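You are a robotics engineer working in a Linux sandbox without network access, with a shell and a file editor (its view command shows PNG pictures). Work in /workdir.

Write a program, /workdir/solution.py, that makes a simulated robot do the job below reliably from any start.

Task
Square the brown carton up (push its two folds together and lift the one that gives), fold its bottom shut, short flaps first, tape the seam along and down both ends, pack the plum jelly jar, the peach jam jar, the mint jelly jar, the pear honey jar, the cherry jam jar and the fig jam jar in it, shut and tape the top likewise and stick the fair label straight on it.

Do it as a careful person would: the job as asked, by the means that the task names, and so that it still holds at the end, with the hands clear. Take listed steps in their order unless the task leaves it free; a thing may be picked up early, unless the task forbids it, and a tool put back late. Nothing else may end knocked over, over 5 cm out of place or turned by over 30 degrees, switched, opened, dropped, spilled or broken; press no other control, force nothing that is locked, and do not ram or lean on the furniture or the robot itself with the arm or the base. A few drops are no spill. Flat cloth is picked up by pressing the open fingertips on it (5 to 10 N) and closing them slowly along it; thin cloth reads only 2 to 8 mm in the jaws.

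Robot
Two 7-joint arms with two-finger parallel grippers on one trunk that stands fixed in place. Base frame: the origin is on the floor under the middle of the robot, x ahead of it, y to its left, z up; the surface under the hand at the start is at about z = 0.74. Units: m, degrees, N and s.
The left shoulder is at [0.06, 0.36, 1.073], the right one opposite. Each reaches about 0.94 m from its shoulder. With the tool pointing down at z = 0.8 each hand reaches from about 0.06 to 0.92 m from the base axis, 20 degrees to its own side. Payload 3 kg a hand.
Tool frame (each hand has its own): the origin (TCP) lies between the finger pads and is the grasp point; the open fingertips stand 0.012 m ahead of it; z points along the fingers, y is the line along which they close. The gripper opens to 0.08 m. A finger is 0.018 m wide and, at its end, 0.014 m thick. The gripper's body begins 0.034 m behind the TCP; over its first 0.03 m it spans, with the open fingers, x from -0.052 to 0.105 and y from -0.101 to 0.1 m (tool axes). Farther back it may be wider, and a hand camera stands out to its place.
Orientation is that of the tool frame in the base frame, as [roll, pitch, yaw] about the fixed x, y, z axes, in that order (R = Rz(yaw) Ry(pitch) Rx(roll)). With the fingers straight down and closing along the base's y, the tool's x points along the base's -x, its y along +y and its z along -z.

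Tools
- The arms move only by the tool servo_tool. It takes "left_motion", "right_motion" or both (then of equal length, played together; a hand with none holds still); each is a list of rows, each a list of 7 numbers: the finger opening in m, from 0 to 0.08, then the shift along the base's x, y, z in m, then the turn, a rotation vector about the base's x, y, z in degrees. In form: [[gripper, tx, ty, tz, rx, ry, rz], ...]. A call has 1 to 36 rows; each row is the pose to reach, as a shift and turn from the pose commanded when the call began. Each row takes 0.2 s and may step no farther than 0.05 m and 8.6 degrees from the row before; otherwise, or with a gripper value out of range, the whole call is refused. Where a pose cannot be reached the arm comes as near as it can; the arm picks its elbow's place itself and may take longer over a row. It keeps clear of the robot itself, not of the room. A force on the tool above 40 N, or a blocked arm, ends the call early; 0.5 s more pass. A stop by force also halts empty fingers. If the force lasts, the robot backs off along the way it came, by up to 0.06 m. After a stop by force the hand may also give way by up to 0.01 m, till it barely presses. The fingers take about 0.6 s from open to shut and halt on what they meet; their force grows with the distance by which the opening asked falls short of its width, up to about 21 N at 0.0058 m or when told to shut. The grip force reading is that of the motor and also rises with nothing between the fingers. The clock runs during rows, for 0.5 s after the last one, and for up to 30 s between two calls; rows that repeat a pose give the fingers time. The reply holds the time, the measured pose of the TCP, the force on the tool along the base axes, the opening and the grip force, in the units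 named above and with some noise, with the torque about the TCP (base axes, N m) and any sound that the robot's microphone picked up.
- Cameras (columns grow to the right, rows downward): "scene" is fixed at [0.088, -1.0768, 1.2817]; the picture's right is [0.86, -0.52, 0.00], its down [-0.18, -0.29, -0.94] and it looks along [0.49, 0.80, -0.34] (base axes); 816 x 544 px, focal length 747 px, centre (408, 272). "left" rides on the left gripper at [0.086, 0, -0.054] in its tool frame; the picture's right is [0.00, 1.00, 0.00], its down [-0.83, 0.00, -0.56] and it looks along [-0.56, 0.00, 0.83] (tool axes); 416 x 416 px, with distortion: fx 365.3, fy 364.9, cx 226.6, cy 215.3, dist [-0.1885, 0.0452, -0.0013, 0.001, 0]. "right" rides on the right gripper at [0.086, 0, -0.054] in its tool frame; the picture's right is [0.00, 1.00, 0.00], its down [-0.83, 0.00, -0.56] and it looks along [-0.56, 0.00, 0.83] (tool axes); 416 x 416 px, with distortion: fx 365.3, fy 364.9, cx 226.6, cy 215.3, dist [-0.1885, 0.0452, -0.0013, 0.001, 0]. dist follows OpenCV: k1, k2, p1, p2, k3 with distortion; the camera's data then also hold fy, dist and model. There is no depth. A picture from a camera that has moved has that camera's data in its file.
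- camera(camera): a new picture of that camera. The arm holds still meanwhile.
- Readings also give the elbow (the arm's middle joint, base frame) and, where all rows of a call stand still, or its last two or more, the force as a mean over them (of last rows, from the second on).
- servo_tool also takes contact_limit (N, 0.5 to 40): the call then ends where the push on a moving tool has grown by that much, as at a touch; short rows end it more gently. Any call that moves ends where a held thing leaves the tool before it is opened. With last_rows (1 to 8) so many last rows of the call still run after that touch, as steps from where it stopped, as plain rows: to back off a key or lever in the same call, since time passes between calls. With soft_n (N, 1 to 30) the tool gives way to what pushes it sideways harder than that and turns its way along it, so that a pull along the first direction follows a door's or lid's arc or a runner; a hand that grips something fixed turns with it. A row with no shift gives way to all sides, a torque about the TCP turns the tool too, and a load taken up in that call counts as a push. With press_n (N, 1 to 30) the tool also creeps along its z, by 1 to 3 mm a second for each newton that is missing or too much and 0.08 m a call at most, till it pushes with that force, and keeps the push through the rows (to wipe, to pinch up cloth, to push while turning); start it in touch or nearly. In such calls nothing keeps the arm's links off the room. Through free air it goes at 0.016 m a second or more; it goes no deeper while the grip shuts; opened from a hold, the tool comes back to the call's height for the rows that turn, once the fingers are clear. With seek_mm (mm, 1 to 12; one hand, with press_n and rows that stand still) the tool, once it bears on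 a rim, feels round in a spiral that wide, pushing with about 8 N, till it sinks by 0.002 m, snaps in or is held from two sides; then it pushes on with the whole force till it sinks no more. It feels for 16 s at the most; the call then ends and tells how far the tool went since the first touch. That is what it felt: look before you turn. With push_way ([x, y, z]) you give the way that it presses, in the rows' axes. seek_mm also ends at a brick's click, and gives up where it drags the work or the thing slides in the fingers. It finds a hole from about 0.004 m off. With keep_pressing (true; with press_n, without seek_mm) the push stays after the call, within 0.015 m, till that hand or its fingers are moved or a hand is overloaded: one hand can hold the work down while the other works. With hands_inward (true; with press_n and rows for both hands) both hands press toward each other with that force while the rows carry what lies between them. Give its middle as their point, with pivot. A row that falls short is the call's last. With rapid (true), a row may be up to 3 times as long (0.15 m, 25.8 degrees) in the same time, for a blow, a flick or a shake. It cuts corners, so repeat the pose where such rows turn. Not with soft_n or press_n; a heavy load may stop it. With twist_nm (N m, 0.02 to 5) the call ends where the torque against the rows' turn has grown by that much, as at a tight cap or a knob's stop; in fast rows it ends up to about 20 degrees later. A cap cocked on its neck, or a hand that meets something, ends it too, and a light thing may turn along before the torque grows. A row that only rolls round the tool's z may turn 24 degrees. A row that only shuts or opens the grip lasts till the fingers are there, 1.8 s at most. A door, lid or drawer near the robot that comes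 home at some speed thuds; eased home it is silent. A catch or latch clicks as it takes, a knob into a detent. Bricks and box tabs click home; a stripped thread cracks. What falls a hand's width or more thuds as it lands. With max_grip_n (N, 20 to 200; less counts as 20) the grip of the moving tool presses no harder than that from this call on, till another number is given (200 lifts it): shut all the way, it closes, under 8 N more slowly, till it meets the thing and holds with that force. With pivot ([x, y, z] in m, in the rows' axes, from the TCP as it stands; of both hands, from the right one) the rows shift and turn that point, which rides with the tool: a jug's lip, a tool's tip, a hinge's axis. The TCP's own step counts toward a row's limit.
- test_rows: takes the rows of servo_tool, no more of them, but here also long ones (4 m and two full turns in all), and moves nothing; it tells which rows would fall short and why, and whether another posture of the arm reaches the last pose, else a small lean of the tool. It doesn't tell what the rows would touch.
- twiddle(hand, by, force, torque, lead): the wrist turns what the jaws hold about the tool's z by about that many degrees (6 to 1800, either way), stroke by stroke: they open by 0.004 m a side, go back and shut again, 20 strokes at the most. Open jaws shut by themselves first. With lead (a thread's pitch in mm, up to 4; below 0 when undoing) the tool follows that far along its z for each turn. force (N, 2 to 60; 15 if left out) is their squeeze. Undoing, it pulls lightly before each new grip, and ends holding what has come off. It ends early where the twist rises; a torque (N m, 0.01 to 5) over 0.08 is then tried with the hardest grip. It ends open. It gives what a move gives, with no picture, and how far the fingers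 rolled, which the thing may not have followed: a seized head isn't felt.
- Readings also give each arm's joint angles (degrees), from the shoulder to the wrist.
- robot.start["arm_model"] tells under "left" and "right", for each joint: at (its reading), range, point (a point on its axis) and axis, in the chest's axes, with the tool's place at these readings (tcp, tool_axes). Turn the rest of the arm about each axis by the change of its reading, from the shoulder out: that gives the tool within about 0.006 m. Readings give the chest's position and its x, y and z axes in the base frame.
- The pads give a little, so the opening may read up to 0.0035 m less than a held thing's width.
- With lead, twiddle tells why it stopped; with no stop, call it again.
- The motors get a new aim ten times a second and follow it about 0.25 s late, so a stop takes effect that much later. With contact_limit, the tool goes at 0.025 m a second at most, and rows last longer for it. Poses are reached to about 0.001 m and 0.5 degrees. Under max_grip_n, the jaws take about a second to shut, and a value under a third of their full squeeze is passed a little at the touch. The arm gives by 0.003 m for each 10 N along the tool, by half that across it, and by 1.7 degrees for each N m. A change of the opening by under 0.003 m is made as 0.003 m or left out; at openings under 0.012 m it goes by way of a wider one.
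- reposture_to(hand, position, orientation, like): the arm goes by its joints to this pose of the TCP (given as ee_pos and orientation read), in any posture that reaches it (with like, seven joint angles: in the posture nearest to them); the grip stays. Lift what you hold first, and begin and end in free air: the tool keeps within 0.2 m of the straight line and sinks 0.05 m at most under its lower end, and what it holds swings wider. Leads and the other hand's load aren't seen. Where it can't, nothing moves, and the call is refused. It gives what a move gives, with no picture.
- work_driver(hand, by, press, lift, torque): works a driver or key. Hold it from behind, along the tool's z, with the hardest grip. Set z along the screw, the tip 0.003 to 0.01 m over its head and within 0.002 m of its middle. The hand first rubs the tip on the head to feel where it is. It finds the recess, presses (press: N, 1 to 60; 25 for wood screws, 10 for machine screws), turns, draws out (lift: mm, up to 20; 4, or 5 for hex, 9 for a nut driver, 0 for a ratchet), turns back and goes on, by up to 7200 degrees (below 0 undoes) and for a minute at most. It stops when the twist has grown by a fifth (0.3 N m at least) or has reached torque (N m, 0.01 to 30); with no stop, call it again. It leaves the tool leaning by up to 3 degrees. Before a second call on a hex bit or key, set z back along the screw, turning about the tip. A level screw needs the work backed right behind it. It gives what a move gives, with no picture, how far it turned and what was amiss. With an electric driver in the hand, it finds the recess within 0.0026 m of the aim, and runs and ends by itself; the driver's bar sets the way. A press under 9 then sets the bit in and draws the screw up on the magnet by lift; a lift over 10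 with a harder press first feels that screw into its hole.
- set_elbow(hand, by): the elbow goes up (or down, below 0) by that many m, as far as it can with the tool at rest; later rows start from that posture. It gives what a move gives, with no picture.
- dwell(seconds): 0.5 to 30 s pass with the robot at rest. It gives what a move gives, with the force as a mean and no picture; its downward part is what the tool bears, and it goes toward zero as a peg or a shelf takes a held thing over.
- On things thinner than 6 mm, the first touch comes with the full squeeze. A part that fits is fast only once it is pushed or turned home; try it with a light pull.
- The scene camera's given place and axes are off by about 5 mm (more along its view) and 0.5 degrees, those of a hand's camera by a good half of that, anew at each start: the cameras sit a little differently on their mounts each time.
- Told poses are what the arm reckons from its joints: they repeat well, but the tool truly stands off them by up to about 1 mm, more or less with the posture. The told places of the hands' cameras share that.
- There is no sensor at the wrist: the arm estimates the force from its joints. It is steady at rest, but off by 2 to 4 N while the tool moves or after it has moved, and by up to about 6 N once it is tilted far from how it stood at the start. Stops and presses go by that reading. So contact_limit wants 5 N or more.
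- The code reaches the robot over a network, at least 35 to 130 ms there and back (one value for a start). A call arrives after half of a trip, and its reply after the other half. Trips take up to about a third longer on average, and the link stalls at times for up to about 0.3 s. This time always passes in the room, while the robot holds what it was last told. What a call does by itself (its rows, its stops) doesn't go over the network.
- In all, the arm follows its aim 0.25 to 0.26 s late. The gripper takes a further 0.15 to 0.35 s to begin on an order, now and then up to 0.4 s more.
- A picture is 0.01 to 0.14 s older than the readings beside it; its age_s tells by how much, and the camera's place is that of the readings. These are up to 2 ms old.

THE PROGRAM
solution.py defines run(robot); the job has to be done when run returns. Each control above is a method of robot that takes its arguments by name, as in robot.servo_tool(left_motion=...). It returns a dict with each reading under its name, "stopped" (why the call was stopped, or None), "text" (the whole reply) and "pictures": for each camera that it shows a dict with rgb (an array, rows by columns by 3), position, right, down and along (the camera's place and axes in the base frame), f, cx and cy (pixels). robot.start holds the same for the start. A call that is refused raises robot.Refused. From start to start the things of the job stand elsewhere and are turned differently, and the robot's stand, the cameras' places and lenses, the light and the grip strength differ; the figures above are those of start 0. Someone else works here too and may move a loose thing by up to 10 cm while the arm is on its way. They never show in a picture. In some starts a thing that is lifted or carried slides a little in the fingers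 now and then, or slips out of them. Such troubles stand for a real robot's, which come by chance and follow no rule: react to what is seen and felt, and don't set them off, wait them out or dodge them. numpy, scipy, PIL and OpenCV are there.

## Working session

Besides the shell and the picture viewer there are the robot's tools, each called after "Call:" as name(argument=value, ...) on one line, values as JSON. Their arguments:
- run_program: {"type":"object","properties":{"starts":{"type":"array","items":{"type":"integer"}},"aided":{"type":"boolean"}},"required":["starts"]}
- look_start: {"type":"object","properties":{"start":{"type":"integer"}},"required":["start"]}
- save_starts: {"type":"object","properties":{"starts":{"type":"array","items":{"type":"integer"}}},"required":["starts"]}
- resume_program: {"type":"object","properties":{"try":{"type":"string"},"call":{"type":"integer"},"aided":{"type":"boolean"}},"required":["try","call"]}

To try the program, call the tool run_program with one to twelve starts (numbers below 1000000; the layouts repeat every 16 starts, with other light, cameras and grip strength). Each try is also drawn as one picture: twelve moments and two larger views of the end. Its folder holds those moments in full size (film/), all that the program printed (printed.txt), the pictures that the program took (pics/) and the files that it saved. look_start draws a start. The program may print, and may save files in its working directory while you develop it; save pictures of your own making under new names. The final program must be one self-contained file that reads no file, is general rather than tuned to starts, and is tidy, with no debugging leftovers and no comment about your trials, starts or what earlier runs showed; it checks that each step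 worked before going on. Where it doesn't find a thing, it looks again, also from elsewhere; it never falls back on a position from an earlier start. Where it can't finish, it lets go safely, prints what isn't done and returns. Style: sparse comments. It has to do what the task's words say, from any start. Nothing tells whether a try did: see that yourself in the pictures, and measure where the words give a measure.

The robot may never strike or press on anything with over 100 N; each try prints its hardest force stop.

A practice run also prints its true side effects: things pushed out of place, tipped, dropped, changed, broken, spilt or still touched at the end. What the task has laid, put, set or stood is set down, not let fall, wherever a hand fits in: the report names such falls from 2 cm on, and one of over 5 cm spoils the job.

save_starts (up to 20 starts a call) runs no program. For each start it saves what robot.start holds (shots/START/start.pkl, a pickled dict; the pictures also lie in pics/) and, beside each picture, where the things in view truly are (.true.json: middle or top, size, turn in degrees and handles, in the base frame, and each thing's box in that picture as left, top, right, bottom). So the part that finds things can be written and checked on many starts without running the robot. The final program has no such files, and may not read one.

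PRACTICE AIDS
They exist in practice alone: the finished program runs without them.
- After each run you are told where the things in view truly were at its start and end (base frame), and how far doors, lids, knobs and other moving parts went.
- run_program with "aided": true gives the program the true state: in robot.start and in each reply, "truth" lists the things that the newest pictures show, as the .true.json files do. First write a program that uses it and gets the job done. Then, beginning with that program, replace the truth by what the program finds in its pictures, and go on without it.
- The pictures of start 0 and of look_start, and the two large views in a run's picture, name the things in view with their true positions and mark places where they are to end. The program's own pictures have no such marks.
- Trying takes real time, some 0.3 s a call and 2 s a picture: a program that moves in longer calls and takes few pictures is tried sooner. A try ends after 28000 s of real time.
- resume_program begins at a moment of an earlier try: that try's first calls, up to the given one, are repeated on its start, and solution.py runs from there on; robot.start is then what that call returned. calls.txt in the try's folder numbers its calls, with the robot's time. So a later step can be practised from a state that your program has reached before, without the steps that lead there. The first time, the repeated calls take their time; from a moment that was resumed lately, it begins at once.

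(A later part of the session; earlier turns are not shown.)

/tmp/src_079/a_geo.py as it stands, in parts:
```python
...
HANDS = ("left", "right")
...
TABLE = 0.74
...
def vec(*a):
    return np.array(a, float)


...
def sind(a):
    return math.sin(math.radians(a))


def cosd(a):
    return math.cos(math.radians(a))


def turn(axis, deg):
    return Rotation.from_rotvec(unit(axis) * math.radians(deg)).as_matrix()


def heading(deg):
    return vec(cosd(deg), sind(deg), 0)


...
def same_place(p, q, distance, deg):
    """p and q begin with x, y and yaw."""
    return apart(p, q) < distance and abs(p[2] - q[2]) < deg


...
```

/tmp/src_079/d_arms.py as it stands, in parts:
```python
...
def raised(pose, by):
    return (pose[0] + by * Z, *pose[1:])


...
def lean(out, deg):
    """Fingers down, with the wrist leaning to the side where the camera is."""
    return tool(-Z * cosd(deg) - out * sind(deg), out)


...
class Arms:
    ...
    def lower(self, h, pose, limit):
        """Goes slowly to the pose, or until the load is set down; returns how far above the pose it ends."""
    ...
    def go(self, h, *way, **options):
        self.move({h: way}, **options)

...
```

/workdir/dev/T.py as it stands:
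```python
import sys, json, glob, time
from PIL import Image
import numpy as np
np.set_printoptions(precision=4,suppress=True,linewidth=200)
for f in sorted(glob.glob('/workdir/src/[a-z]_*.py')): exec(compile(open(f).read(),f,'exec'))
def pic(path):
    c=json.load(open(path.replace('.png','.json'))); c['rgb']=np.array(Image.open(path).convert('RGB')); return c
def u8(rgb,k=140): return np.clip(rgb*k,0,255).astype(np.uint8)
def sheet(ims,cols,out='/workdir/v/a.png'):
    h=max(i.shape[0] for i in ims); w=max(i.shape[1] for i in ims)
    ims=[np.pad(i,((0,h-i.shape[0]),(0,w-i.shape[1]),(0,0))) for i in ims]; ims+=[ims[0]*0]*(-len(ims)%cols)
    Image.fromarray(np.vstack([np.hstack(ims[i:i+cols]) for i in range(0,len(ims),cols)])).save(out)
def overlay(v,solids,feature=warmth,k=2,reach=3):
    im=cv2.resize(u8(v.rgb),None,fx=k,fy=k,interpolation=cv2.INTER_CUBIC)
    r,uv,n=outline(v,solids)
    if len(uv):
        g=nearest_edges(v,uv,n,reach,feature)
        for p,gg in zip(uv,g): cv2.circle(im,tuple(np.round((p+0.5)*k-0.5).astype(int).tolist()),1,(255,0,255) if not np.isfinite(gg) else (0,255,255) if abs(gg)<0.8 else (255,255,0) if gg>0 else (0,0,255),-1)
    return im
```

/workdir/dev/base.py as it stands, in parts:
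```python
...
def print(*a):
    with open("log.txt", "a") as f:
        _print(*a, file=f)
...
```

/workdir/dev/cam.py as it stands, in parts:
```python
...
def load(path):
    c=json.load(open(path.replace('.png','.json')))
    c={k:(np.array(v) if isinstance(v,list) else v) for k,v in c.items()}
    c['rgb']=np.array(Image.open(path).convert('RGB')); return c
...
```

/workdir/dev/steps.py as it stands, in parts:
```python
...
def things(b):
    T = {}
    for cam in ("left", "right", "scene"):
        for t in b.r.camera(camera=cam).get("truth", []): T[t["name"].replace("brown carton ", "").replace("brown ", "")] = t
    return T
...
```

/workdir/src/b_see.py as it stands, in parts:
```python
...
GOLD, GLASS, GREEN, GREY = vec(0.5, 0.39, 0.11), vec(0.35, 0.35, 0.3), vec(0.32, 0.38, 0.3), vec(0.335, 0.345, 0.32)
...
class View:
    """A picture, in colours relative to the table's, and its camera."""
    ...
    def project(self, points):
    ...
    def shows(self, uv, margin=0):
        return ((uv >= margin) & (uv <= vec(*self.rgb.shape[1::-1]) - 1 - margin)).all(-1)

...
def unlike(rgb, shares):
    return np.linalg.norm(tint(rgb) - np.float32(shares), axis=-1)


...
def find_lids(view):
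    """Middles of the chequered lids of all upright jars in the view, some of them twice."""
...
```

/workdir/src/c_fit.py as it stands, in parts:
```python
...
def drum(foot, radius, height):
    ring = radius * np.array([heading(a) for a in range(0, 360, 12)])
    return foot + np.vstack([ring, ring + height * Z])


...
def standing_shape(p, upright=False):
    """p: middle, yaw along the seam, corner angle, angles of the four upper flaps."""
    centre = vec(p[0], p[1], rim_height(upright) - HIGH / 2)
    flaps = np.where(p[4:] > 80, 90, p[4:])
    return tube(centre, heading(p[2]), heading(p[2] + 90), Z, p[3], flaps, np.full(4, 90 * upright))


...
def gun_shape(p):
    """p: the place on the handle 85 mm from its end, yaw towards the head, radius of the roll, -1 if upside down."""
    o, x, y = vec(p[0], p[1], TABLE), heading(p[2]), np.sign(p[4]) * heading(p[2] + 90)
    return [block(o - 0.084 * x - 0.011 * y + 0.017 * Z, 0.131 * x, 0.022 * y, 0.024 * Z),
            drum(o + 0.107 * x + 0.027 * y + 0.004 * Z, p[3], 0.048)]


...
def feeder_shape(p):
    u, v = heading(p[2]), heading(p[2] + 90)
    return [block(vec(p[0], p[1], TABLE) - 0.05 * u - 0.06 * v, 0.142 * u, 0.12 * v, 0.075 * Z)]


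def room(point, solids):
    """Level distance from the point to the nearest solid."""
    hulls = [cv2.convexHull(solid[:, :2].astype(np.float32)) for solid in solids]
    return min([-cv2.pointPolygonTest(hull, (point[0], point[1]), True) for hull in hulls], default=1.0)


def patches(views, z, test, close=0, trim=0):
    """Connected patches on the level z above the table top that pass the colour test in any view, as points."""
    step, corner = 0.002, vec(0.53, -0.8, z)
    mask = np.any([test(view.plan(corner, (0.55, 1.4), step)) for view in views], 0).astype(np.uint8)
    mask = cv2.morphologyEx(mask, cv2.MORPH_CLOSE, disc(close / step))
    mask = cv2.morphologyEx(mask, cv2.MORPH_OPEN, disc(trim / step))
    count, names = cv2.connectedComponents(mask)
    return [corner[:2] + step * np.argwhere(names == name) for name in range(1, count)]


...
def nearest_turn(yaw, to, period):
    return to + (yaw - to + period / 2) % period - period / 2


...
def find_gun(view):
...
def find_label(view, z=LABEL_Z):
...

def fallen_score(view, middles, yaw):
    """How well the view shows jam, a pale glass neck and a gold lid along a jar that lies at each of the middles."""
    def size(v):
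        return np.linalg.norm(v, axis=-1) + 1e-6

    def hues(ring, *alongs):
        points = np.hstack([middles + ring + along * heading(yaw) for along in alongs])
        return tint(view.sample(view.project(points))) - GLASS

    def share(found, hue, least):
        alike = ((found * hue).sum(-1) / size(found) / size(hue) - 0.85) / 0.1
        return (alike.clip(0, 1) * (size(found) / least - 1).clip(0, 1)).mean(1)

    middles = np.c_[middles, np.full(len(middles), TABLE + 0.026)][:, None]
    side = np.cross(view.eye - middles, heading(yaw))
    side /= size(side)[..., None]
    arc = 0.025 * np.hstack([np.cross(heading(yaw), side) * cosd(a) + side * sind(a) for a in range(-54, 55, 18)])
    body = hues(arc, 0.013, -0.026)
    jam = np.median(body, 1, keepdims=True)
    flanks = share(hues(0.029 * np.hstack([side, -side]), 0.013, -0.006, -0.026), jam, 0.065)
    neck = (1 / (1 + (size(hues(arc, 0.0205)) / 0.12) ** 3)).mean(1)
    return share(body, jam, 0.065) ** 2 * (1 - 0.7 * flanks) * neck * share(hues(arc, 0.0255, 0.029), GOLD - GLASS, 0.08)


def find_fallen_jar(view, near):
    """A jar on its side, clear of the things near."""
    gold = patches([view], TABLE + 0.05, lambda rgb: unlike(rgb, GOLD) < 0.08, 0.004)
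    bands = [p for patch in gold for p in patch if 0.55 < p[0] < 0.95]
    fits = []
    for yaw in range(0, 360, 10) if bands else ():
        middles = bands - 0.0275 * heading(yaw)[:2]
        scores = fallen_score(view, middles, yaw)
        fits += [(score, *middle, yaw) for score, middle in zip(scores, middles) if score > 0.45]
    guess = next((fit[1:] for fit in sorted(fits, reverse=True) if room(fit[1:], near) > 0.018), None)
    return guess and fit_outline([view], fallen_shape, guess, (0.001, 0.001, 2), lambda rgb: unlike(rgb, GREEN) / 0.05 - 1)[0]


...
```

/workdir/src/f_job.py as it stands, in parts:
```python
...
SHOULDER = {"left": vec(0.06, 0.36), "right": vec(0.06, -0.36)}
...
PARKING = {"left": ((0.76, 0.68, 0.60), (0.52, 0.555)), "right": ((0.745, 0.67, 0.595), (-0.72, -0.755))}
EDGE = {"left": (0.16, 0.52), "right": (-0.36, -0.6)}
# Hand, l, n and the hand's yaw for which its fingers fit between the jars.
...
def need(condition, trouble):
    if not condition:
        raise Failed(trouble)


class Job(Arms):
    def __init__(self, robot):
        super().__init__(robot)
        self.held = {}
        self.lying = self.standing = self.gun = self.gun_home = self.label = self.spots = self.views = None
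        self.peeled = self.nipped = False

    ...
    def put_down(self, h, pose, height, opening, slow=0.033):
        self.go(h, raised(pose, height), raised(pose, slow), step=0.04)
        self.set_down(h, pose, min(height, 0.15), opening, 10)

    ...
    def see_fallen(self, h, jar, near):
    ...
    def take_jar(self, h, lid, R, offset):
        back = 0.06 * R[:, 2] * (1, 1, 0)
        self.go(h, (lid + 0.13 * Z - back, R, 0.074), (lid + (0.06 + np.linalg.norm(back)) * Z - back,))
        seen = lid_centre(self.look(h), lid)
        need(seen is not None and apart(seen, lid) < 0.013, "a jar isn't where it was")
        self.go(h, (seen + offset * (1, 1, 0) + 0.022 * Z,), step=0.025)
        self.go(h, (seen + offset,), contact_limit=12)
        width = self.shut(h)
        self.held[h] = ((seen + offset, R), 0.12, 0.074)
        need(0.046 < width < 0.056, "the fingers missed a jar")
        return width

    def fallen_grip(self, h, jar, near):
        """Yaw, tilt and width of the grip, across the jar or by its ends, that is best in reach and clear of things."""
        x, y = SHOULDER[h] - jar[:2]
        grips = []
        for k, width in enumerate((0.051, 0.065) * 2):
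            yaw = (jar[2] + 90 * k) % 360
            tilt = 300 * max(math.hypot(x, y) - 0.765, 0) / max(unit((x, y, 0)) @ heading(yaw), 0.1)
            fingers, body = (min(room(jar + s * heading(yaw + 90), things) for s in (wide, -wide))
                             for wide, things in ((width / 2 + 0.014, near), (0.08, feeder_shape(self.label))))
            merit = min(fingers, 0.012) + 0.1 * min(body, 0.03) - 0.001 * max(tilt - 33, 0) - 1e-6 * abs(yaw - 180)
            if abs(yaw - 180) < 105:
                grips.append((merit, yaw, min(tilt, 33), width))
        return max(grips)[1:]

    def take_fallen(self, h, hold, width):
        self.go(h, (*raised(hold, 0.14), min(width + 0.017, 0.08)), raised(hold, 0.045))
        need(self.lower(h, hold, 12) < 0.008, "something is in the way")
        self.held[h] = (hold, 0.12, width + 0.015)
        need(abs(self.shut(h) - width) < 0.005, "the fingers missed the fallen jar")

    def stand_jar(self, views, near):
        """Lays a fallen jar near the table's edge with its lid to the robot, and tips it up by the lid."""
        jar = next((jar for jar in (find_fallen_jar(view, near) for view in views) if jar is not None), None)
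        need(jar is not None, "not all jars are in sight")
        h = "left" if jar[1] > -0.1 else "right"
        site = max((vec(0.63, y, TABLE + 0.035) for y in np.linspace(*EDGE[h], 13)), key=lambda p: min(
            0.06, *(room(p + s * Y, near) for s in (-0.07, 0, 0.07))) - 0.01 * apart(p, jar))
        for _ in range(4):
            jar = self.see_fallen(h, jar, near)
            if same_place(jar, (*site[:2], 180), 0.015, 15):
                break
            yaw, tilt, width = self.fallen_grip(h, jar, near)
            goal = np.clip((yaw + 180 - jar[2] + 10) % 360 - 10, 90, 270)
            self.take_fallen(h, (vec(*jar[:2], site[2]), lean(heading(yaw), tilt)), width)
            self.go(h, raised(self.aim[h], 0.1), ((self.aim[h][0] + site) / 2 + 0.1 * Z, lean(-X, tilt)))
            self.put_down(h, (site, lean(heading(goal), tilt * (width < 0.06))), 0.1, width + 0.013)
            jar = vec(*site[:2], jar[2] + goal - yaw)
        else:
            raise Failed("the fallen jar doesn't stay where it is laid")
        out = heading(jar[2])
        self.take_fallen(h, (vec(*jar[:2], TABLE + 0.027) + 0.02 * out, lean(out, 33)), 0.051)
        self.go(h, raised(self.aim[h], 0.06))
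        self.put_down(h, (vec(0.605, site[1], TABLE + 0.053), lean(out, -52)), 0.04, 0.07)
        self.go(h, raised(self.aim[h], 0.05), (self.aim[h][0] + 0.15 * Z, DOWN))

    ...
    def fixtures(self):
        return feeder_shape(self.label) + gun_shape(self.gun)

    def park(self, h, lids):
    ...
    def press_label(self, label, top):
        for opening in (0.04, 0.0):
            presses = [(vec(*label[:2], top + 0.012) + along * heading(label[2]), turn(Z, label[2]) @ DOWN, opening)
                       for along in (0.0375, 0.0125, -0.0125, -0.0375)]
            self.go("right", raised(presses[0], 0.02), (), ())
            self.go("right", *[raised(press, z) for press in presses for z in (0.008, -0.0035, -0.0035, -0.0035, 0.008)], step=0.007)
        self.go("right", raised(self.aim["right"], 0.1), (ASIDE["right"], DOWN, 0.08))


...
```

View /workdir/v/a.png

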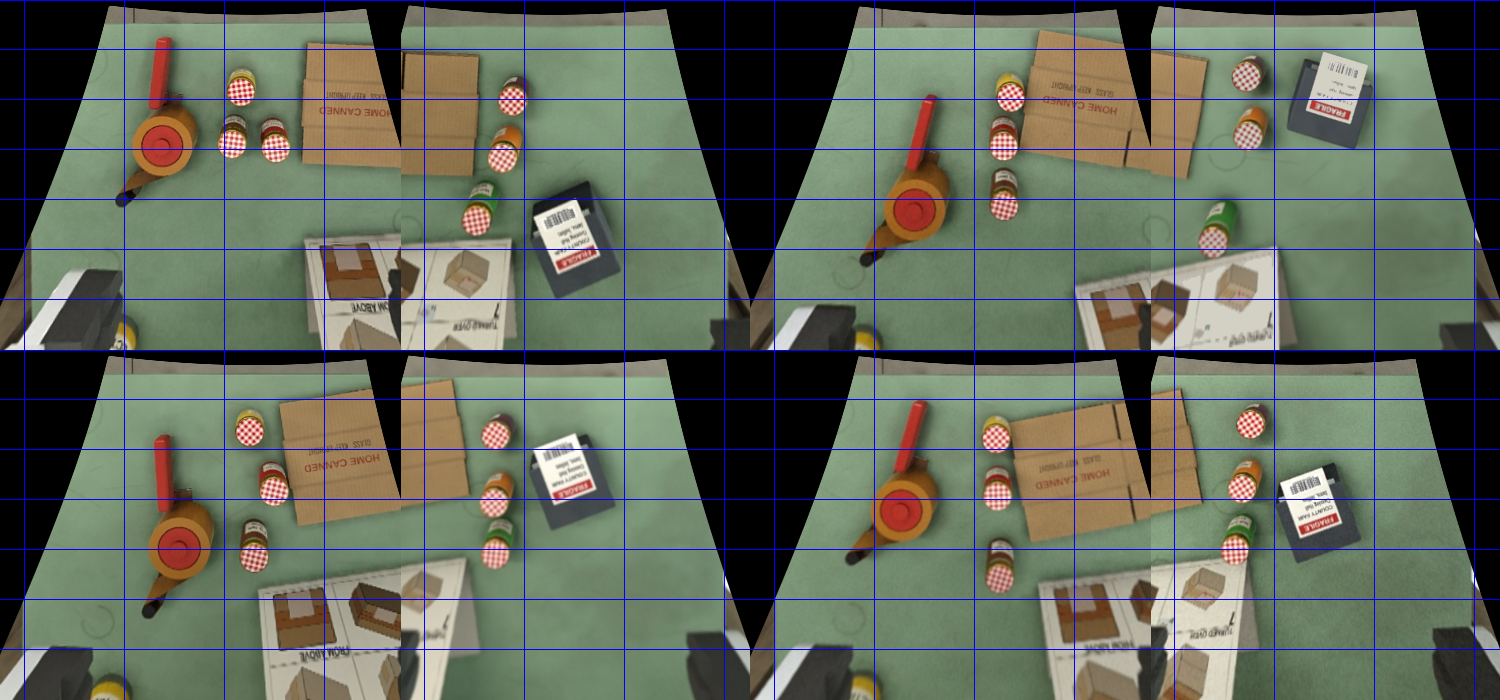

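```bash
cd /workdir; for s in 178 185 176 177 180 181; do echo == $s; grep -A3 -E "press_label" runs/089_start$s/log.txt | grep -E "press_label|TEXT|TROUBLE" | cut -c1-190 | sed 's/C\[.*//' ; grep "FIT@" runs/089_start$s/log.txt | tail -1 | cut -c1-150; done; grep -n "press_label" -B2 -A2 runs/089_start178/log.txt | grep -o "C\[[^ ]* [^ ]*" | tail -1
```

```text
== 178
#562 1005s press_label:1477<stick_label:1470 | r [0.708,-0.14,0.865] F[0,-1,2] o0.0398 g0 m54/2  
#563 1013s press_label:1478<stick_label:1470 | r [0.634,-0.128,0.847] F[-5,-3,13] o0.0398 g0 m61/2  
#564 1014s press_label:1478<stick_label:1470 | r [0.634,-0.128,0.853] F[0,-1,1] o0.0398 g0 m62/2  
#565 1015s press_label:1477<stick_label:1470 | r [0.707,-0.14,0.866] F[0,-2,0] o0.0000 g34 m54/2  
#566 1021s press_label:1478<stick_label:1470 | r [0.658,-0.131,0.847] F[-1,1,2] o0.0094 g4 m58/2  
    TEXT stopped in row 25 (right hand): the force on the tool passed its limit at 40 N (the readings are from after the stop); the commanded pose is now the measured one
!!! TROUBLE in sticking the label on: stopped in row 25 (right hand): the force on the tool passed its limit at 40 N (the readings are from after the stop); the commanded pose is now the mea
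#581 1042s press_label:1477<stick_label:1470 | r [0.706,-0.138,0.867] F[0,1,1] o0.0402 g0 m60/2  
#582 1050s press_label:1478<stick_label:1470 | r [0.633,-0.125,0.847] F[-4,-2,10] o0.0402 g0 m62/4  
#583 1051s press_label:1478<stick_label:1470 | r [0.633,-0.125,0.855] F[-1,0,2] o0.0402 g0 m62/4  
#584 1052s press_label:1477<stick_label:1470 | r [0.706,-0.137,0.866] F[-1,-1,1] o0.0000 g35 m59/2  
#585 1060s press_label:1478<stick_label:1470 | r [0.633,-0.126,0.847] F[-4,-4,10] o0.0000 g35 m62/4  
#586 1061s press_label:1478<stick_label:1470 | r [0.633,-0.126,0.854] F[1,-1,1] o0.0000 g35 m62/4  
#587 1064s press_label:1479<stick_label:1470 | r [0.58,-0.45,1.101] F[0,0,2] o0.0800 g0 m54/4  
  FIT@580 [ 0.6698 -0.1322] [-9.4] share [1.0] sd [0.4 0.3] [0.5] err [-0.2 -0.2] dyaw 0.6 
== 185
#461 848s press_label:1477<stick_label:1470 | r [0.701,-0.132,0.866] F[0,1,0] o0.0399 g0 m62/2  
#462 855s press_label:1478<stick_label:1470 | r [0.627,-0.121,0.848] F[-3,-2,14] o0.0401 g0 m61/4  
#463 856s press_label:1478<stick_label:1470 | r [0.627,-0.121,0.855] F[-1,1,3] o0.0399 g0 m61/4  
#464 858s press_label:1477<stick_label:1470 | r [0.701,-0.132,0.867] F[-1,1,1] o0.0000 g29 m62/2  
#465 863s press_label:1478<stick_label:1470 | r [0.652,-0.124,0.848] F[-4,0,4] o0.0101 g0 m66/4  
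    TEXT stopped in row 25 (right hand): the force on the tool passed its limit at 40 N (the readings are from after the stop); the commanded pose is now the measured one
!!! TROUBLE in sticking the label on: stopped in row 25 (right hand): the force on the tool passed its limit at 40 N (the readings are from after the stop); the commanded pose is now the mea
#480 885s press_label:1477<stick_label:1470 | r [0.701,-0.132,0.866] F[-2,1,0] o0.0399 g0 m61/2  
#481 893s press_label:1478<stick_label:1470 | r [0.627,-0.122,0.848] F[-6,-3,13] o0.0399 g0 m61/4  
#482 894s press_label:1478<stick_label:1470 | r [0.628,-0.121,0.854] F[-2,0,0] o0.0399 g0 m61/4  
#483 895s press_label:1477<stick_label:1470 | r [0.702,-0.132,0.866] F[-3,1,0] o0.0000 g29 m61/2  
#484 903s press_label:1478<stick_label:1470 | r [0.627,-0.121,0.848] F[-5,1,12] o0.0000 g28 m61/4  
#485 904s press_label:1478<stick_label:1470 | r [0.628,-0.121,0.854] F[-1,2,-1] o0.0000 g29 m61/4  
#486 907s press_label:1479<stick_label:1470 | r [0.581,-0.449,1.1] F[-2,1,0] o0.0800 g0 m54/4  
  FIT@479 [ 0.6639 -0.1275] [-8.6] share [1.0] sd [0.3 0.2] [0.4] err [-0.1  0.5] dyaw -0.6 
== 176
#461 849s press_label:1477<stick_label:1470 | r [0.704,-0.135,0.867] F[1,1,-1] o0.0400 g0 m61/2  
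#462 857s press_label:1478<stick_label:1470 | r [0.63,-0.124,0.847] F[-2,-2,8] o0.0403 g0 m61/4  
#463 858s press_label:1478<stick_label:1470 | r [0.63,-0.125,0.854] F[1,1,-1] o0.0400 g0 m61/4  
#464 859s press_label:1477<stick_label:1470 | r [0.704,-0.135,0.866] F[0,0,0] o0.0000 g22 m61/2  
#465 867s press_label:1478<stick_label:1470 | r [0.63,-0.125,0.847] F[-2,-1,8] o0.0000 g22 m61/4  
#466 868s press_label:1478<stick_label:1470 | r [0.63,-0.125,0.854] F[1,1,1] o0.0000 g22 m61/4  
#467 871s press_label:1479<stick_label:1470 | r [0.581,-0.448,1.099] F[1,0,0] o0.0800 g0 m54/4  
  FIT@460 [ 0.6671 -0.1303] [-7.9] share [1.0] sd [0.3 0.2] [0.4] err [0.1 0.7] dyaw 0.1 
== 177
#484 895s press_label:1477<stick_label:1470 | r [0.713,-0.134,0.866] F[0,0,0] o0.0398 g0 m60/2  
#485 903s press_label:1478<stick_label:1470 | r [0.638,-0.124,0.848] F[-4,-3,13] o0.0398 g0 m63/4  
#486 904s press_label:1478<stick_label:1470 | r [0.639,-0.123,0.854] F[0,-1,-1] o0.0398 g0 m63/4  
#487 905s press_label:1477<stick_label:1470 | r [0.712,-0.134,0.866] F[0,1,0] o0.0000 g20 m60/2  
#488 913s press_label:1478<stick_label:1470 | r [0.638,-0.123,0.848] F[-3,-2,11] o0.0000 g20 m63/4  
#489 914s press_label:1478<stick_label:1470 | r [0.639,-0.123,0.854] F[0,0,-1] o0.0000 g21 m63/4  
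#490 917s press_label:1479<stick_label:1470 | r [0.578,-0.45,1.1] F[1,1,0] o0.0797 g0 m54/4  
  FIT@483 [ 0.6767 -0.1289] [-8.5] share [1.0] sd [0.3 0.2] [0.4] err [-0.3  1.1] dyaw 0.5 
== 180
#473 851s press_label:1477<stick_label:1470 | r [0.712,-0.137,0.866] F[0,0,2] o0.0400 g0 m60/2  
#474 858s press_label:1478<stick_label:1470 | r [0.638,-0.126,0.847] F[-6,-2,13] o0.0400 g0 m63/4  
#475 860s press_label:1478<stick_label:1470 | r [0.638,-0.127,0.854] F[-3,-2,0] o0.0400 g0 m63/4  
#476 861s press_label:1477<stick_label:1470 | r [0.712,-0.138,0.866] F[-2,0,0] o0.0000 g30 m60/2  
#477 869s press_label:1478<stick_label:1470 | r [0.638,-0.126,0.847] F[-6,-2,13] o0.0000 g30 m63/4  
#478 870s press_label:1478<stick_label:1470 | r [0.638,-0.126,0.854] F[-2,-1,1] o0.0000 g29 m63/4  
#479 872s press_label:1479<stick_label:1470 | r [0.579,-0.451,1.1] F[0,0,2] o0.0798 g0 m54/4  
  FIT@472 [ 0.6758 -0.1316] [-8.6] share [1.0] sd [0.3 0.3] [0.4] err [-0.2 -0.6] dyaw 0.4 
== 181
#494 918s press_label:1477<stick_label:1470 | r [0.72,-0.142,0.867] F[-1,-2,-1] o0.0400 g0 m57/2  
#495 926s press_label:1478<stick_label:1470 | r [0.646,-0.131,0.847] F[-3,-2,10] o0.0400 g0 m65/2  
#496 927s press_label:1478<stick_label:1470 | r [0.646,-0.131,0.855] F[0,0,-1] o0.0400 g0 m64/4  
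#497 928s press_label:1477<stick_label:1470 | r [0.719,-0.142,0.867] F[0,-1,-2] o0.0000 g20 m57/2  
#498 936s press_label:1478<stick_label:1470 | r [0.645,-0.131,0.848] F[-3,-3,10] o0.0000 g20 m65/4  
#499 937s press_label:1478<stick_label:1470 | r [0.646,-0.131,0.854] F[-1,-3,-1] o0.0000 g21 m65/4  
#500 941s press_label:1479<stick_label:1470 | r [0.58,-0.449,1.1] F[-2,-3,2] o0.0799 g0 m54/4  
  FIT@493 [ 0.6831 -0.1367] [-8.5] share [1.0] sd [0.3 0.2] [0.4] err [0.1 0.3] dyaw 0.5 
C[0.666,-0.173,0.787] 171.0/90
```

```bash
cd /workdir; cp -r src keep/src_089; python - <<'E'
import re
def sub(f,a,b):
    s=open(f).read(); assert s.count(a)==1,(f,a,s.count(a)); open(f,'w').write(s.replace(a,b))
c='src/c_fit.py'; j='src/f_job.py'
sub(c,'''def patches(views, z, test, close=0, trim=0):
    """Connected patches on the level z above the table top that pass the colour test in any view, as points."""
    step, corner = 0.002, vec(0.53, -0.8, z)
''','''def hand_room(pose, solids):
    """Least distance of the fingers, the body and the camera of a hand from the solids that they don't pass over."""
    p, R, opening = pose
    body = [(x, y, -0.034) for x, half in ((-0.052, 0.03), (-0.032, 0.1), (0.032, 0.1), (0.067, 0.04), (0.105, 0.04))
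            for y in np.linspace(-half, half, 5)]
    points = p + np.array(body + [(0, y, 0.012) for y in (opening / 2 + 0.007, -opening / 2 - 0.007)]) @ R.T
    return min(max(room(point, [solid]), point[2] + 0.014 - solid[:, 2].max()) for point in points for solid in solids)


def patches(views, z, test, close=0, trim=0, nearest=0.53):
    """Connected patches on the level z above the table top that pass the colour test in any view, as points."""
    step, corner = 0.002, vec(nearest, -0.8, z)
''')
sub(c,'''lambda rgb: unlike(rgb, GOLD) < 0.08, 0.004)
    bands = [p for patch in gold for p in patch if 0.55 < p[0] < 0.95]''','''lambda rgb: unlike(rgb, GOLD) < 0.08, 0.004, nearest=0.51)
    bands = [p for patch in gold for p in patch if p[0] < 0.98]''')
s=open(j).read()
a=s.index('    def fallen_grip('); b=s.index('    def take_fallen(')
s=s[:a]+'''    def fallen_grip(self, h, middle, axis, near):
        """Yaw, tilt and width of the grip, across the jar or by its ends, that is best in reach and clear of things."""
        x, y = SHOULDER[h] - middle[:2]
        reach, inward, grips = math.hypot(x, y), math.degrees(math.atan2(y, x)) % 360, []
        for k, width in enumerate((0.051, 0.065) * 2):
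            yaw = nearest_turn(axis + 90 * k, inward + WRIST_MIDDLE[h], 360)
            facing = cosd(yaw - inward)
            tilt = np.clip(300 * max(reach - 0.765, 0) * facing / max(facing ** 2, 0.01), -45, 33)
            clear = min(hand_room((middle, lean(heading(yaw), tilt), width + 0.015), near), 0.012)
            short = max(reach - 0.795 - 0.15 * sind(tilt) * facing, 0) + 0.001 * max(abs(yaw - inward - WRIST_MIDDLE[h]) - 160, 0)
            failures = sum(abs(yaw - other) < 20 for other in self.failed_yaws)
            grips.append((clear - short - 0.01 * failures - 1e-5 * abs(yaw - 180), yaw, tilt, width))
        return max(grips)[1:]

'''+s[b:]
open(j,'w').write(s)
sub(j,'''        for _ in range(4):
            jar = self.see_fallen(h, jar, near)
            if same_place(jar, (*site[:2], 180), 0.015, 15):
                break
            yaw, tilt, width = self.fallen_grip(h, jar, near)
            goal = np.clip((yaw + 180 - jar[2] + 10) % 360 - 10, 90, 270)
            self.take_fallen(h, (vec(*jar[:2], site[2]), lean(heading(yaw), tilt)), width)
            self.go(h, raised(self.aim[h], 0.1), ((self.aim[h][0] + site) / 2 + 0.1 * Z, lean(-X, tilt)))
            self.put_down(''','''        carton = [] if self.standing is None else standing_shape(self.standing, True)
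        for _ in range(4):
            jar = self.see_fallen(h, jar, near)
            if same_place(jar, (*site[:2], 180), 0.015, 15):
                break
            middle = vec(*jar[:2], site[2])
            yaw, tilt, width = self.fallen_grip(h, middle, jar[2], near + carton)
            goal = np.clip(nearest_turn(yaw + 180 - jar[2], 180 + WRIST_MIDDLE[h], 360), 90, 270)
            self.failed_yaws.append(yaw)
            self.go(h, (None, lean(heading(90 + yaw / 2), 0)))
            self.take_fallen(h, (middle, lean(heading(yaw), tilt)), width)
            self.failed_yaws.clear()
            self.go(h, *[(middle + t * (site - middle) + 0.11 * Z, lean(heading(yaw + t * (goal - yaw)), tilt))
                         for t in np.linspace(0, 1, 4)])
            self.put_down(''')
sub(j,'''EDGE = {''','''WRIST_MIDDLE = {"left": -45, "right": 45}
EDGE = {''')
sub(j,'''        self.held = {}
''','''        self.held, self.failed_yaws = {}, []
''')
sub(j,'''        return feeder_shape(self.label) + gun_shape(self.gun)
''','''        head = vec(*self.gun[:2], TABLE) + turn(Z, self.gun[2]) @ vec(0.195, -0.022, 0)
        return feeder_shape(self.label) + gun_shape(self.gun) + [drum(head, 0.03, 0.052)]
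''')
sub(j,'for opening in (0.04, 0.0):','for opening in (0.044, 0.016):')
sub(j,'''        self.go(h, (seen + offset,), contact_limit=12)
''','''        need(self.lower(h, (seen + offset,), 12) < 0.006, "something is in the way")
''')
E
cat > /tmp/t179.py <<'E'
exec(open('/workdir/dev/T.py').read())
d='/workdir/runs/089_start179/pics/'
g=View(pic(d+'002_left.png')).gain
for n in (33,37,42,47,52,57):
    v=View(pic(d+f'{n:03d}_left.png'),g); print(n,find_fallen_jar(v,[]))
class R: start={h+k:v for h in HANDS for k,v in (('_orientation',[180,0,180]),('_ee_pos',[0,0,0]),('_opening',0.08))}
j=Job(R); j.label=vec(0.7587,0.2678,20); j.gun=vec(0.6753,-0.5221,-18.5,0.054,1)
t=time.time(); print(j.fallen_grip('right',vec(0.906,-0.474,0.775),-73,j.fixtures()),time.time()-t)
E
python /tmp/t179.py; python dev/tfall.py 070_start7 071_start7 073_start12 073_start2 073_start7 074_start0 074_start5 074_start6 078_start0 078_start4 078_start5 078_start6 > /tmp/tf.txt; tr '|' '\n' < /tmp/tf.txt | grep -c err;  tr '|' '\n' < /tmp/tf.txt | grep -v err
```

```text
33 None
37 None
42 None
47 None
52 None
57 None
(377.0, np.float64(-29.26604865951275), 0.065) 0.00516057014465332
0Traceback (most recent call last):
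  File "/workdir/dev/tfall.py", line 19, in <module>
    if 'red tape gun' in known: t=known['red tape gun']; near+=gun_shape([*(np.array(t['centre'])-turn(Z,t['yaw'])@vec(0.068,0.015,0))[:2],t['yaw'],0.054])
                                                               ~~~~~~~~~^^^^^^^^^^^^^^^^^^^^^^^^^^^^^^^^^^^^^^^^^^^^^^^^^^^^^^^^^^^^^^^^^^^^^^^^^^^^^^^^^^^
  File "/workdir/src/c_fit.py", line 120, in gun_shape
    o, x, y = vec(p[0], p[1], TABLE), heading(p[2]), np.sign(p[4]) * heading(p[2] + 90)
                                                             ~^^^
IndexError: list index out of range
```

```bash
cd /workdir; sed -i "s/t\['yaw'\],0.054\])/t['yaw'],0.054,1])/" dev/tfall.py; cat > /tmp/t179.py <<'E'
exec(open('/workdir/dev/T.py').read())
d='/workdir/runs/089_start179/pics/'
g=View(pic(d+'002_left.png')).gain
import inspect
src=open('/workdir/src/c_fit.py').read()
body=src[src.index('def fallen_score'):src.index('def find_fallen_jar')].replace('fallen_score','parts').replace('    return share(body, jam, 0.065) ** 2 *','    return np.c_[share(body, jam, 0.065),flanks,neck,share(hues(arc, 0.0255, 0.029), GOLD - GLASS, 0.08),jam[:,0]]\n    return')
exec(body)
for n in (33,42):
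    v=View(pic(d+f'{n:03d}_left.png'),g)
    gold = patches([v], TABLE + 0.05, lambda rgb: unlike(rgb, GOLD) < 0.08, 0.004, nearest=0.51)
    print([ (len(p),p.mean(0)) for p in gold if p.mean(0)[0]<0.6])
    M=np.array([(x,y) for x in np.arange(0.56,0.58,0.001) for y in np.arange(0.13,0.15,0.001)])
    best=max(((fallen_score(v,M,y).max(),y,fallen_score(v,M,y).argmax()) for y in range(160,200,5)))
    print(best,M[best[2]],parts(v,M[best[2]][None],best[1]))
E
python /tmp/t179.py
```

```text
[(85, array([0.5404, 0.1496]))]
(np.float64(0.39318773244407595), 175, np.int64(151)) [0.567 0.141] [[ 0.6351  0.      0.9858  0.9889  0.082  -0.0961  0.0215]]
[(83, array([0.5411, 0.1428]))]
(np.float64(0.4277537519288419), 175, np.int64(171)) [0.568 0.141] [[ 0.6554  0.      0.9958  1.      0.0924 -0.1107  0.0256]]
```

```bash
cd /workdir; cat >> /tmp/t179.py <<'E'
body=src[src.index('def fallen_score'):src.index('def find_fallen_jar')].replace('fallen_score','dump').replace('    flanks =','    print(np.round(body[0],2)); return np.hstack([middles + arc + a * heading(yaw) for a in (0.013,-0.026,0.0205,0.0255,0.029)])[0]\n    flanks =')
exec(body)
P=dump(v,M[best[2]][None],175)
uv=v.project(P); c=uv.mean(0).astype(int); k=10
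x0,y0=c[0]-50,max(c[1]-45,0)
im=cv2.resize(u8(v.rgb,200)[y0:y0+90,x0:x0+100],None,fx=k,fy=k,interpolation=cv2.INTER_NEAREST)
for p in uv: cv2.circle(im,(int((p[0]-x0+0.5)*k),int((p[1]-y0+0.5)*k)),3,(0,255,255),-1)
sheet([im],1)
E
python /tmp/t179.py | tail -15;  python dev/tfall.py 070_start7 071_start7 073_start12 073_start2 073_start7 074_start0 074_start5 074_start6 078_start0 078_start4 078_start5 078_start6 > /tmp/tf.txt; tr '|' '\n' < /tmp/tf.txt | grep -c err;  tr '|' '\n' < /tmp/tf.txt | grep -v err
```

```text
(np.float64(0.4277537519288419), 175, np.int64(171)) [0.568 0.141] [[ 0.6554  0.      0.9958  1.      0.0924 -0.1107  0.0256]]
[[ 0.03 -0.05  0.02]
 [ 0.03 -0.05  0.02]
 [ 0.09 -0.12  0.03]
 [-0.01 -0.02  0.04]
 [ 0.07 -0.1   0.03]
 [ 0.11 -0.14  0.03]
 [ 0.1  -0.12  0.01]
 [ 0.03 -0.05  0.02]
 [ 0.04 -0.06  0.02]
 [ 0.11 -0.14  0.03]
 [ 0.13 -0.17  0.03]
 [ 0.11 -0.14  0.03]
 [ 0.11 -0.12  0.02]
 [ 0.1  -0.1   0.01]]
146
0/7 c  T0.00 F0.66 1.1s FALSE [ 0.8102 -0.5377 30.0569] 
 0/7 c  T0.00 F0.58 0.8s FALSE [ 0.8061 -0.5314 20.0012] 
 1/7 c plum T0.37 F0.17 0.2s -                 
1/7 c plum T0.39 F0.12 0.2s -                  
 1/7 c plum T0.45 F0.20 0.3s -                  
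 1/7 c plum T0.37 F0.12 0.3s -                  
 1/7 s  T0.00 F0.35 1.1s -                     
1/7 c  T0.00 F0.59 0.9s FALSE [ 0.8063 -0.5311 49.9961] 
 3/7 c plum T0.36 F0.10 0.1s -                  
4/5 s  T0.00 F0.44 0.7s -                      
8/6 s peac T0.03 F0.14 0.2s -                  
 8/6 s peac T0.03 F0.14 0.2s -                  
 8/6 s peac T0.03 F0.14 0.2s -                 
```

View /workdir/v/a.png

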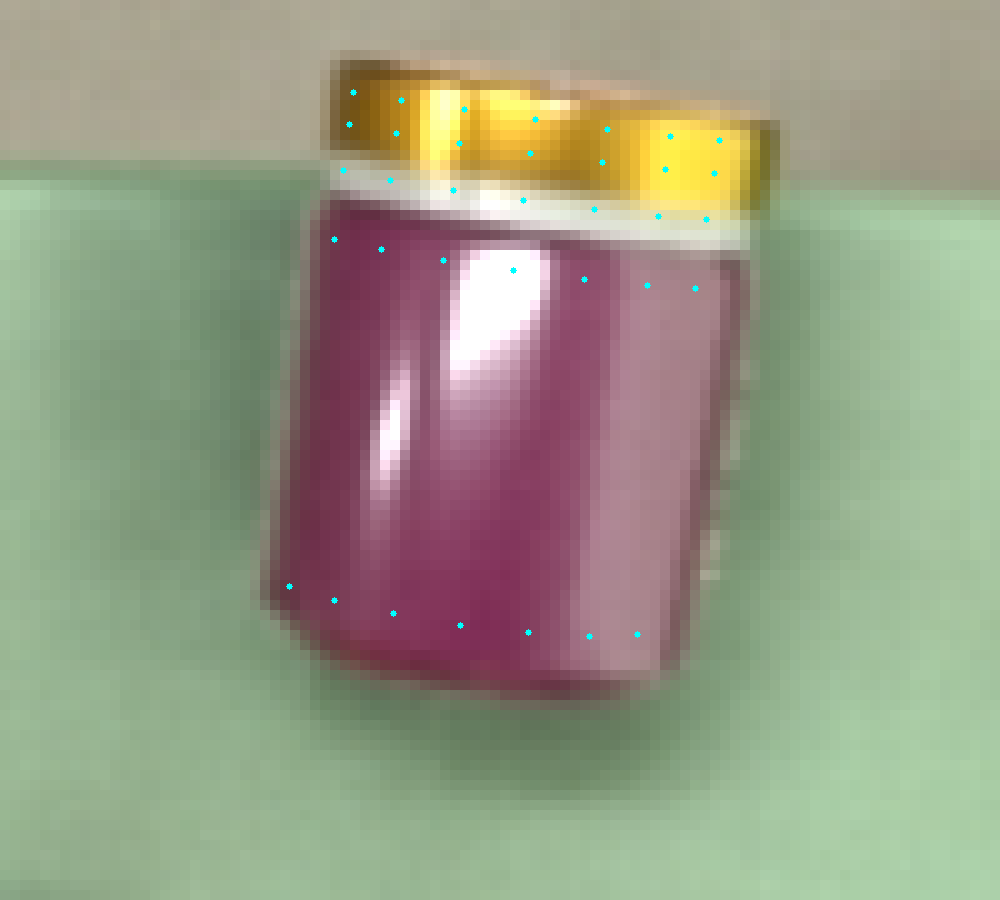

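```bash
cd /workdir; python - <<'E'
def sub(f,a,b):
    s=open(f).read(); assert s.count(a)==1,(f,a,s.count(a)); open(f,'w').write(s.replace(a,b))
c='src/c_fit.py'
sub(c,'''    return share(body, jam, 0.065) ** 2 * (1 - 0.7 * flanks) * neck * share(hues(arc, 0.0255, 0.029), GOLD - GLASS, 0.08)
''','''    lid = share(hues(arc, 0.0255, 0.029), GOLD - GLASS, 0.08)
    return share(body, jam, 0.035) ** 2 * share(jam, jam, 0.05) * (1 - 0.7 * flanks) * neck * lid
''')
E
cat > /tmp/t179.py <<'E'
exec(open('/workdir/dev/T.py').read())
d='/workdir/runs/089_start179/pics/'
g=View(pic(d+'002_left.png')).gain
for n in (33,37,42,47,52,57):
    v=View(pic(d+f'{n:03d}_left.png'),g); print(n,find_fallen_jar(v,[]))
E
python /tmp/t179.py;  python dev/tfall.py 070_start7 071_start7 073_start12 073_start2 073_start7 074_start0 074_start5 074_start6 078_start0 078_start4 078_start5 078_start6 > /tmp/tf.txt; tr '|' '\n' < /tmp/tf.txt | grep -c err;  tr '|' '\n' < /tmp/tf.txt | grep -v err;  tr '|' '\n' < /tmp/tf.txt | grep err | grep -o "T0...\|T1..." | sort | head -12 | tr '\n' ' ';  tr '|' '\n' < /tmp/tf.txt | grep -o "F0..." | sort | tail -12 | tr '\n' ' '
```

```text
33 [  0.5672   0.1414 170.6664]
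37 None
42 [  0.569    0.142  170.3683]
47 None
52 None
57 [  0.5669   0.1377 170.2174]
153
0/7 s  T0.00 F0.41 0.9s -                      
 0/7 s  T0.00 F0.46 0.6s FALSE [ 0.8029 -0.5316 40.0055] 
 0/7 c  T0.00 F0.80 1.1s FALSE [ 0.8062 -0.5297 30.0091]
0/7 c  T0.00 F0.63 1.1s FALSE [ 0.8062 -0.5334 20.0265] 
 1/7 s  T0.00 F0.48 0.7s FALSE [ 0.8009 -0.5317 39.9491]
1/7 s  T0.00 F0.40 0.8s -                      
 1/7 c  T0.00 F0.61 1.0s FALSE [ 0.8083 -0.531  50.0299] 
4/0 s  T0.00 F0.36 0.1s -                      
4/5 s  T0.00 F0.44 1.0s -                      
8/5 s  T0.00 F0.40 0.7s -                      
 8/5 s  T0.00 F0.38 0.8s -                      
 8/6 s peac T0.04 F0.16 0.2s -                 
8/6 s peac T0.04 F0.16 0.2s -                  
 8/6 s peac T0.04 F0.15 0.1s -                 
T0.30 T0.33 T0.47 T0.50 T0.51 T0.52 T0.52 T0.53 T0.53 T0.53 T0.56 T0.56 F0.61 F0.63 F0.65 F0.68 F0.69 F0.69 F0.71 F0.71 F0.77 F0.80 F0.80 F0.81 
```

```bash
cd /workdir; tr '|' '\n' < /tmp/tf.txt | grep -v "^ *[01]/7" | grep -E "F0\.(4[5-9]|[5-9])|T0\.[0-4]" | cut -c1-70
cat > /tmp/tneg.py <<'E'
exec(open('/workdir/dev/T.py').read())
import os
# false finds in survey views of runs without a fallen jar
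n=0;bad=0
for d in sorted(glob.glob('/workdir/runs/089_start*')+glob.glob('/workdir/runs/088_start*')+glob.glob('/workdir/runs/075_start*')):
    if d.endswith(('179','184')): continue
    fs=sorted(glob.glob(d+'/pics/*_left.png')+glob.glob(d+'/pics/*_right.png'))
    if not fs: continue
    gain={h:View(pic([f for f in fs if h in f and '000_' not in f][0])).gain for h in HANDS}
    L=[f for f in fs if 'left' in f and '000_' not in f][0]; Rr=[f for f in fs if 'right' in f and '000_' not in f][0]
    class R: start={h+k:v for h in HANDS for k,v in (('_orientation',[180,0,180]),('_ee_pos',[0,0,0]),('_opening',0.08))}
    j=Job(R); j.label=find_label(View(pic(L))); j.gun=find_gun(View(pic(Rr)))
    if j.label is None or j.gun is None: continue
    for f in fs:
        p=pic(f)
        if abs(p['position'][2]-1.214)>0.003 or abs(p['along'][1])>0.02: continue
        v=View(p,gain['left' if 'left' in f else 'right']); near=j.fixtures()+[drum(l,0.026,0) for l in find_lids(v)]
        r=find_fallen_jar(v,near); n+=1
        if r is not None: bad+=1; print(f[14:],r)
print(n,bad)
E
python /tmp/tneg.py
```

```text
 3/7 s  T0.47 F0.17 1.1s err 0 -1 -5            
4/0 s  T0.00 F0.36 0.1s -                      
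4/5 s  T0.00 F0.44 1.0s -                      
4/6 s pear T0.56 F0.80 0.7s err -0 1 140       
 4/6 s pear T0.52 F0.69 0.9s err 1 1 130        
 4/6 s pear T0.56 F0.77 0.8s err 1 1 140       
4/6 s pear T0.30 F0.71 1.1s err 4 -3 140       
 4/6 s pear T0.50 F0.65 1.0s err 1 1 130        
 4/6 s pear T0.33 F0.69 1.0s err 4 -3 140      
4/6 s pear T0.53 F0.71 1.2s err 1 1 130        
 4/6 s pear T0.56 F0.81 1.3s err -0 1 140       
 4/6 s pear T0.53 F0.68 1.1s err 5 1 130       
8/5 s  T0.00 F0.40 0.7s -                      
 8/5 s  T0.00 F0.38 0.8s -                      
 8/6 s peac T0.04 F0.16 0.2s -                 
8/6 s peac T0.04 F0.16 0.2s -                  
 8/6 s peac T0.04 F0.15 0.1s -                 
362 0
```

```bash
cd /workdir; python - <<'E'
exec(open('/workdir/dev/T.py').read())
import pickle
L=pickle.load(open('runs/074_start6/ly.pkl','rb')); ims=[]
for e in L:
    t=[t for t in e['T'] if 'pear' in t['name'] and t['tilt']>60]
    if not t: continue
    v=View(e['pic']); uv=v.project(np.array(t[0]['centre']))
    if not v.shows(uv,35): continue
    f=find_fallen_jar(v,[drum(vec(*u['centre']),0.026,0) for u in e['T'] if 'jar' in u['name'] and u['tilt']<60]+gun_shape([0.68,-0.5,0,0.054,1])[:0])
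    x,y=uv.astype(int); im=cv2.resize(np.pad(u8(v.rgb,180),((60,60),(60,60),(0,0)))[y:y+120,x:x+120],None,fx=3,fy=3); ims.append(im); print(e['n'],t[0],f)
    if len(ims)>=8: break
sheet(ims,4)
E
```

```text
310 {'name': 'pear honey jar', 'centre': [0.707, -0.285, 0.77], 'yaw': -160.0, 'tilt': 81} [ 0.7067 -0.2837 70.3259]
314 {'name': 'pear honey jar', 'centre': [0.707, -0.285, 0.77], 'yaw': -160.0, 'tilt': 81} [ 0.7082 -0.2838 59.9569]
326 {'name': 'pear honey jar', 'centre': [0.707, -0.285, 0.77], 'yaw': -160.0, 'tilt': 81} [ 0.7085 -0.2837 69.9297]
330 {'name': 'pear honey jar', 'centre': [0.707, -0.285, 0.77], 'yaw': -160.0, 'tilt': 81} [ 0.7086 -0.2837 70.0352]
338 {'name': 'pear honey jar', 'centre': [0.707, -0.285, 0.77], 'yaw': -160.0, 'tilt': 81} [ 0.7106 -0.2879 70.0549]
342 {'name': 'pear honey jar', 'centre': [0.707, -0.285, 0.77], 'yaw': -160.0, 'tilt': 81} [ 0.7066 -0.2837 70.2195]
346 {'name': 'pear honey jar', 'centre': [0.707, -0.285, 0.77], 'yaw': -160.0, 'tilt': 81} [ 0.7082 -0.2838 60.0008]
358 {'name': 'pear honey jar', 'centre': [0.707, -0.285, 0.77], 'yaw': -160.0, 'tilt': 81} [ 0.7085 -0.2837 69.7968]
```

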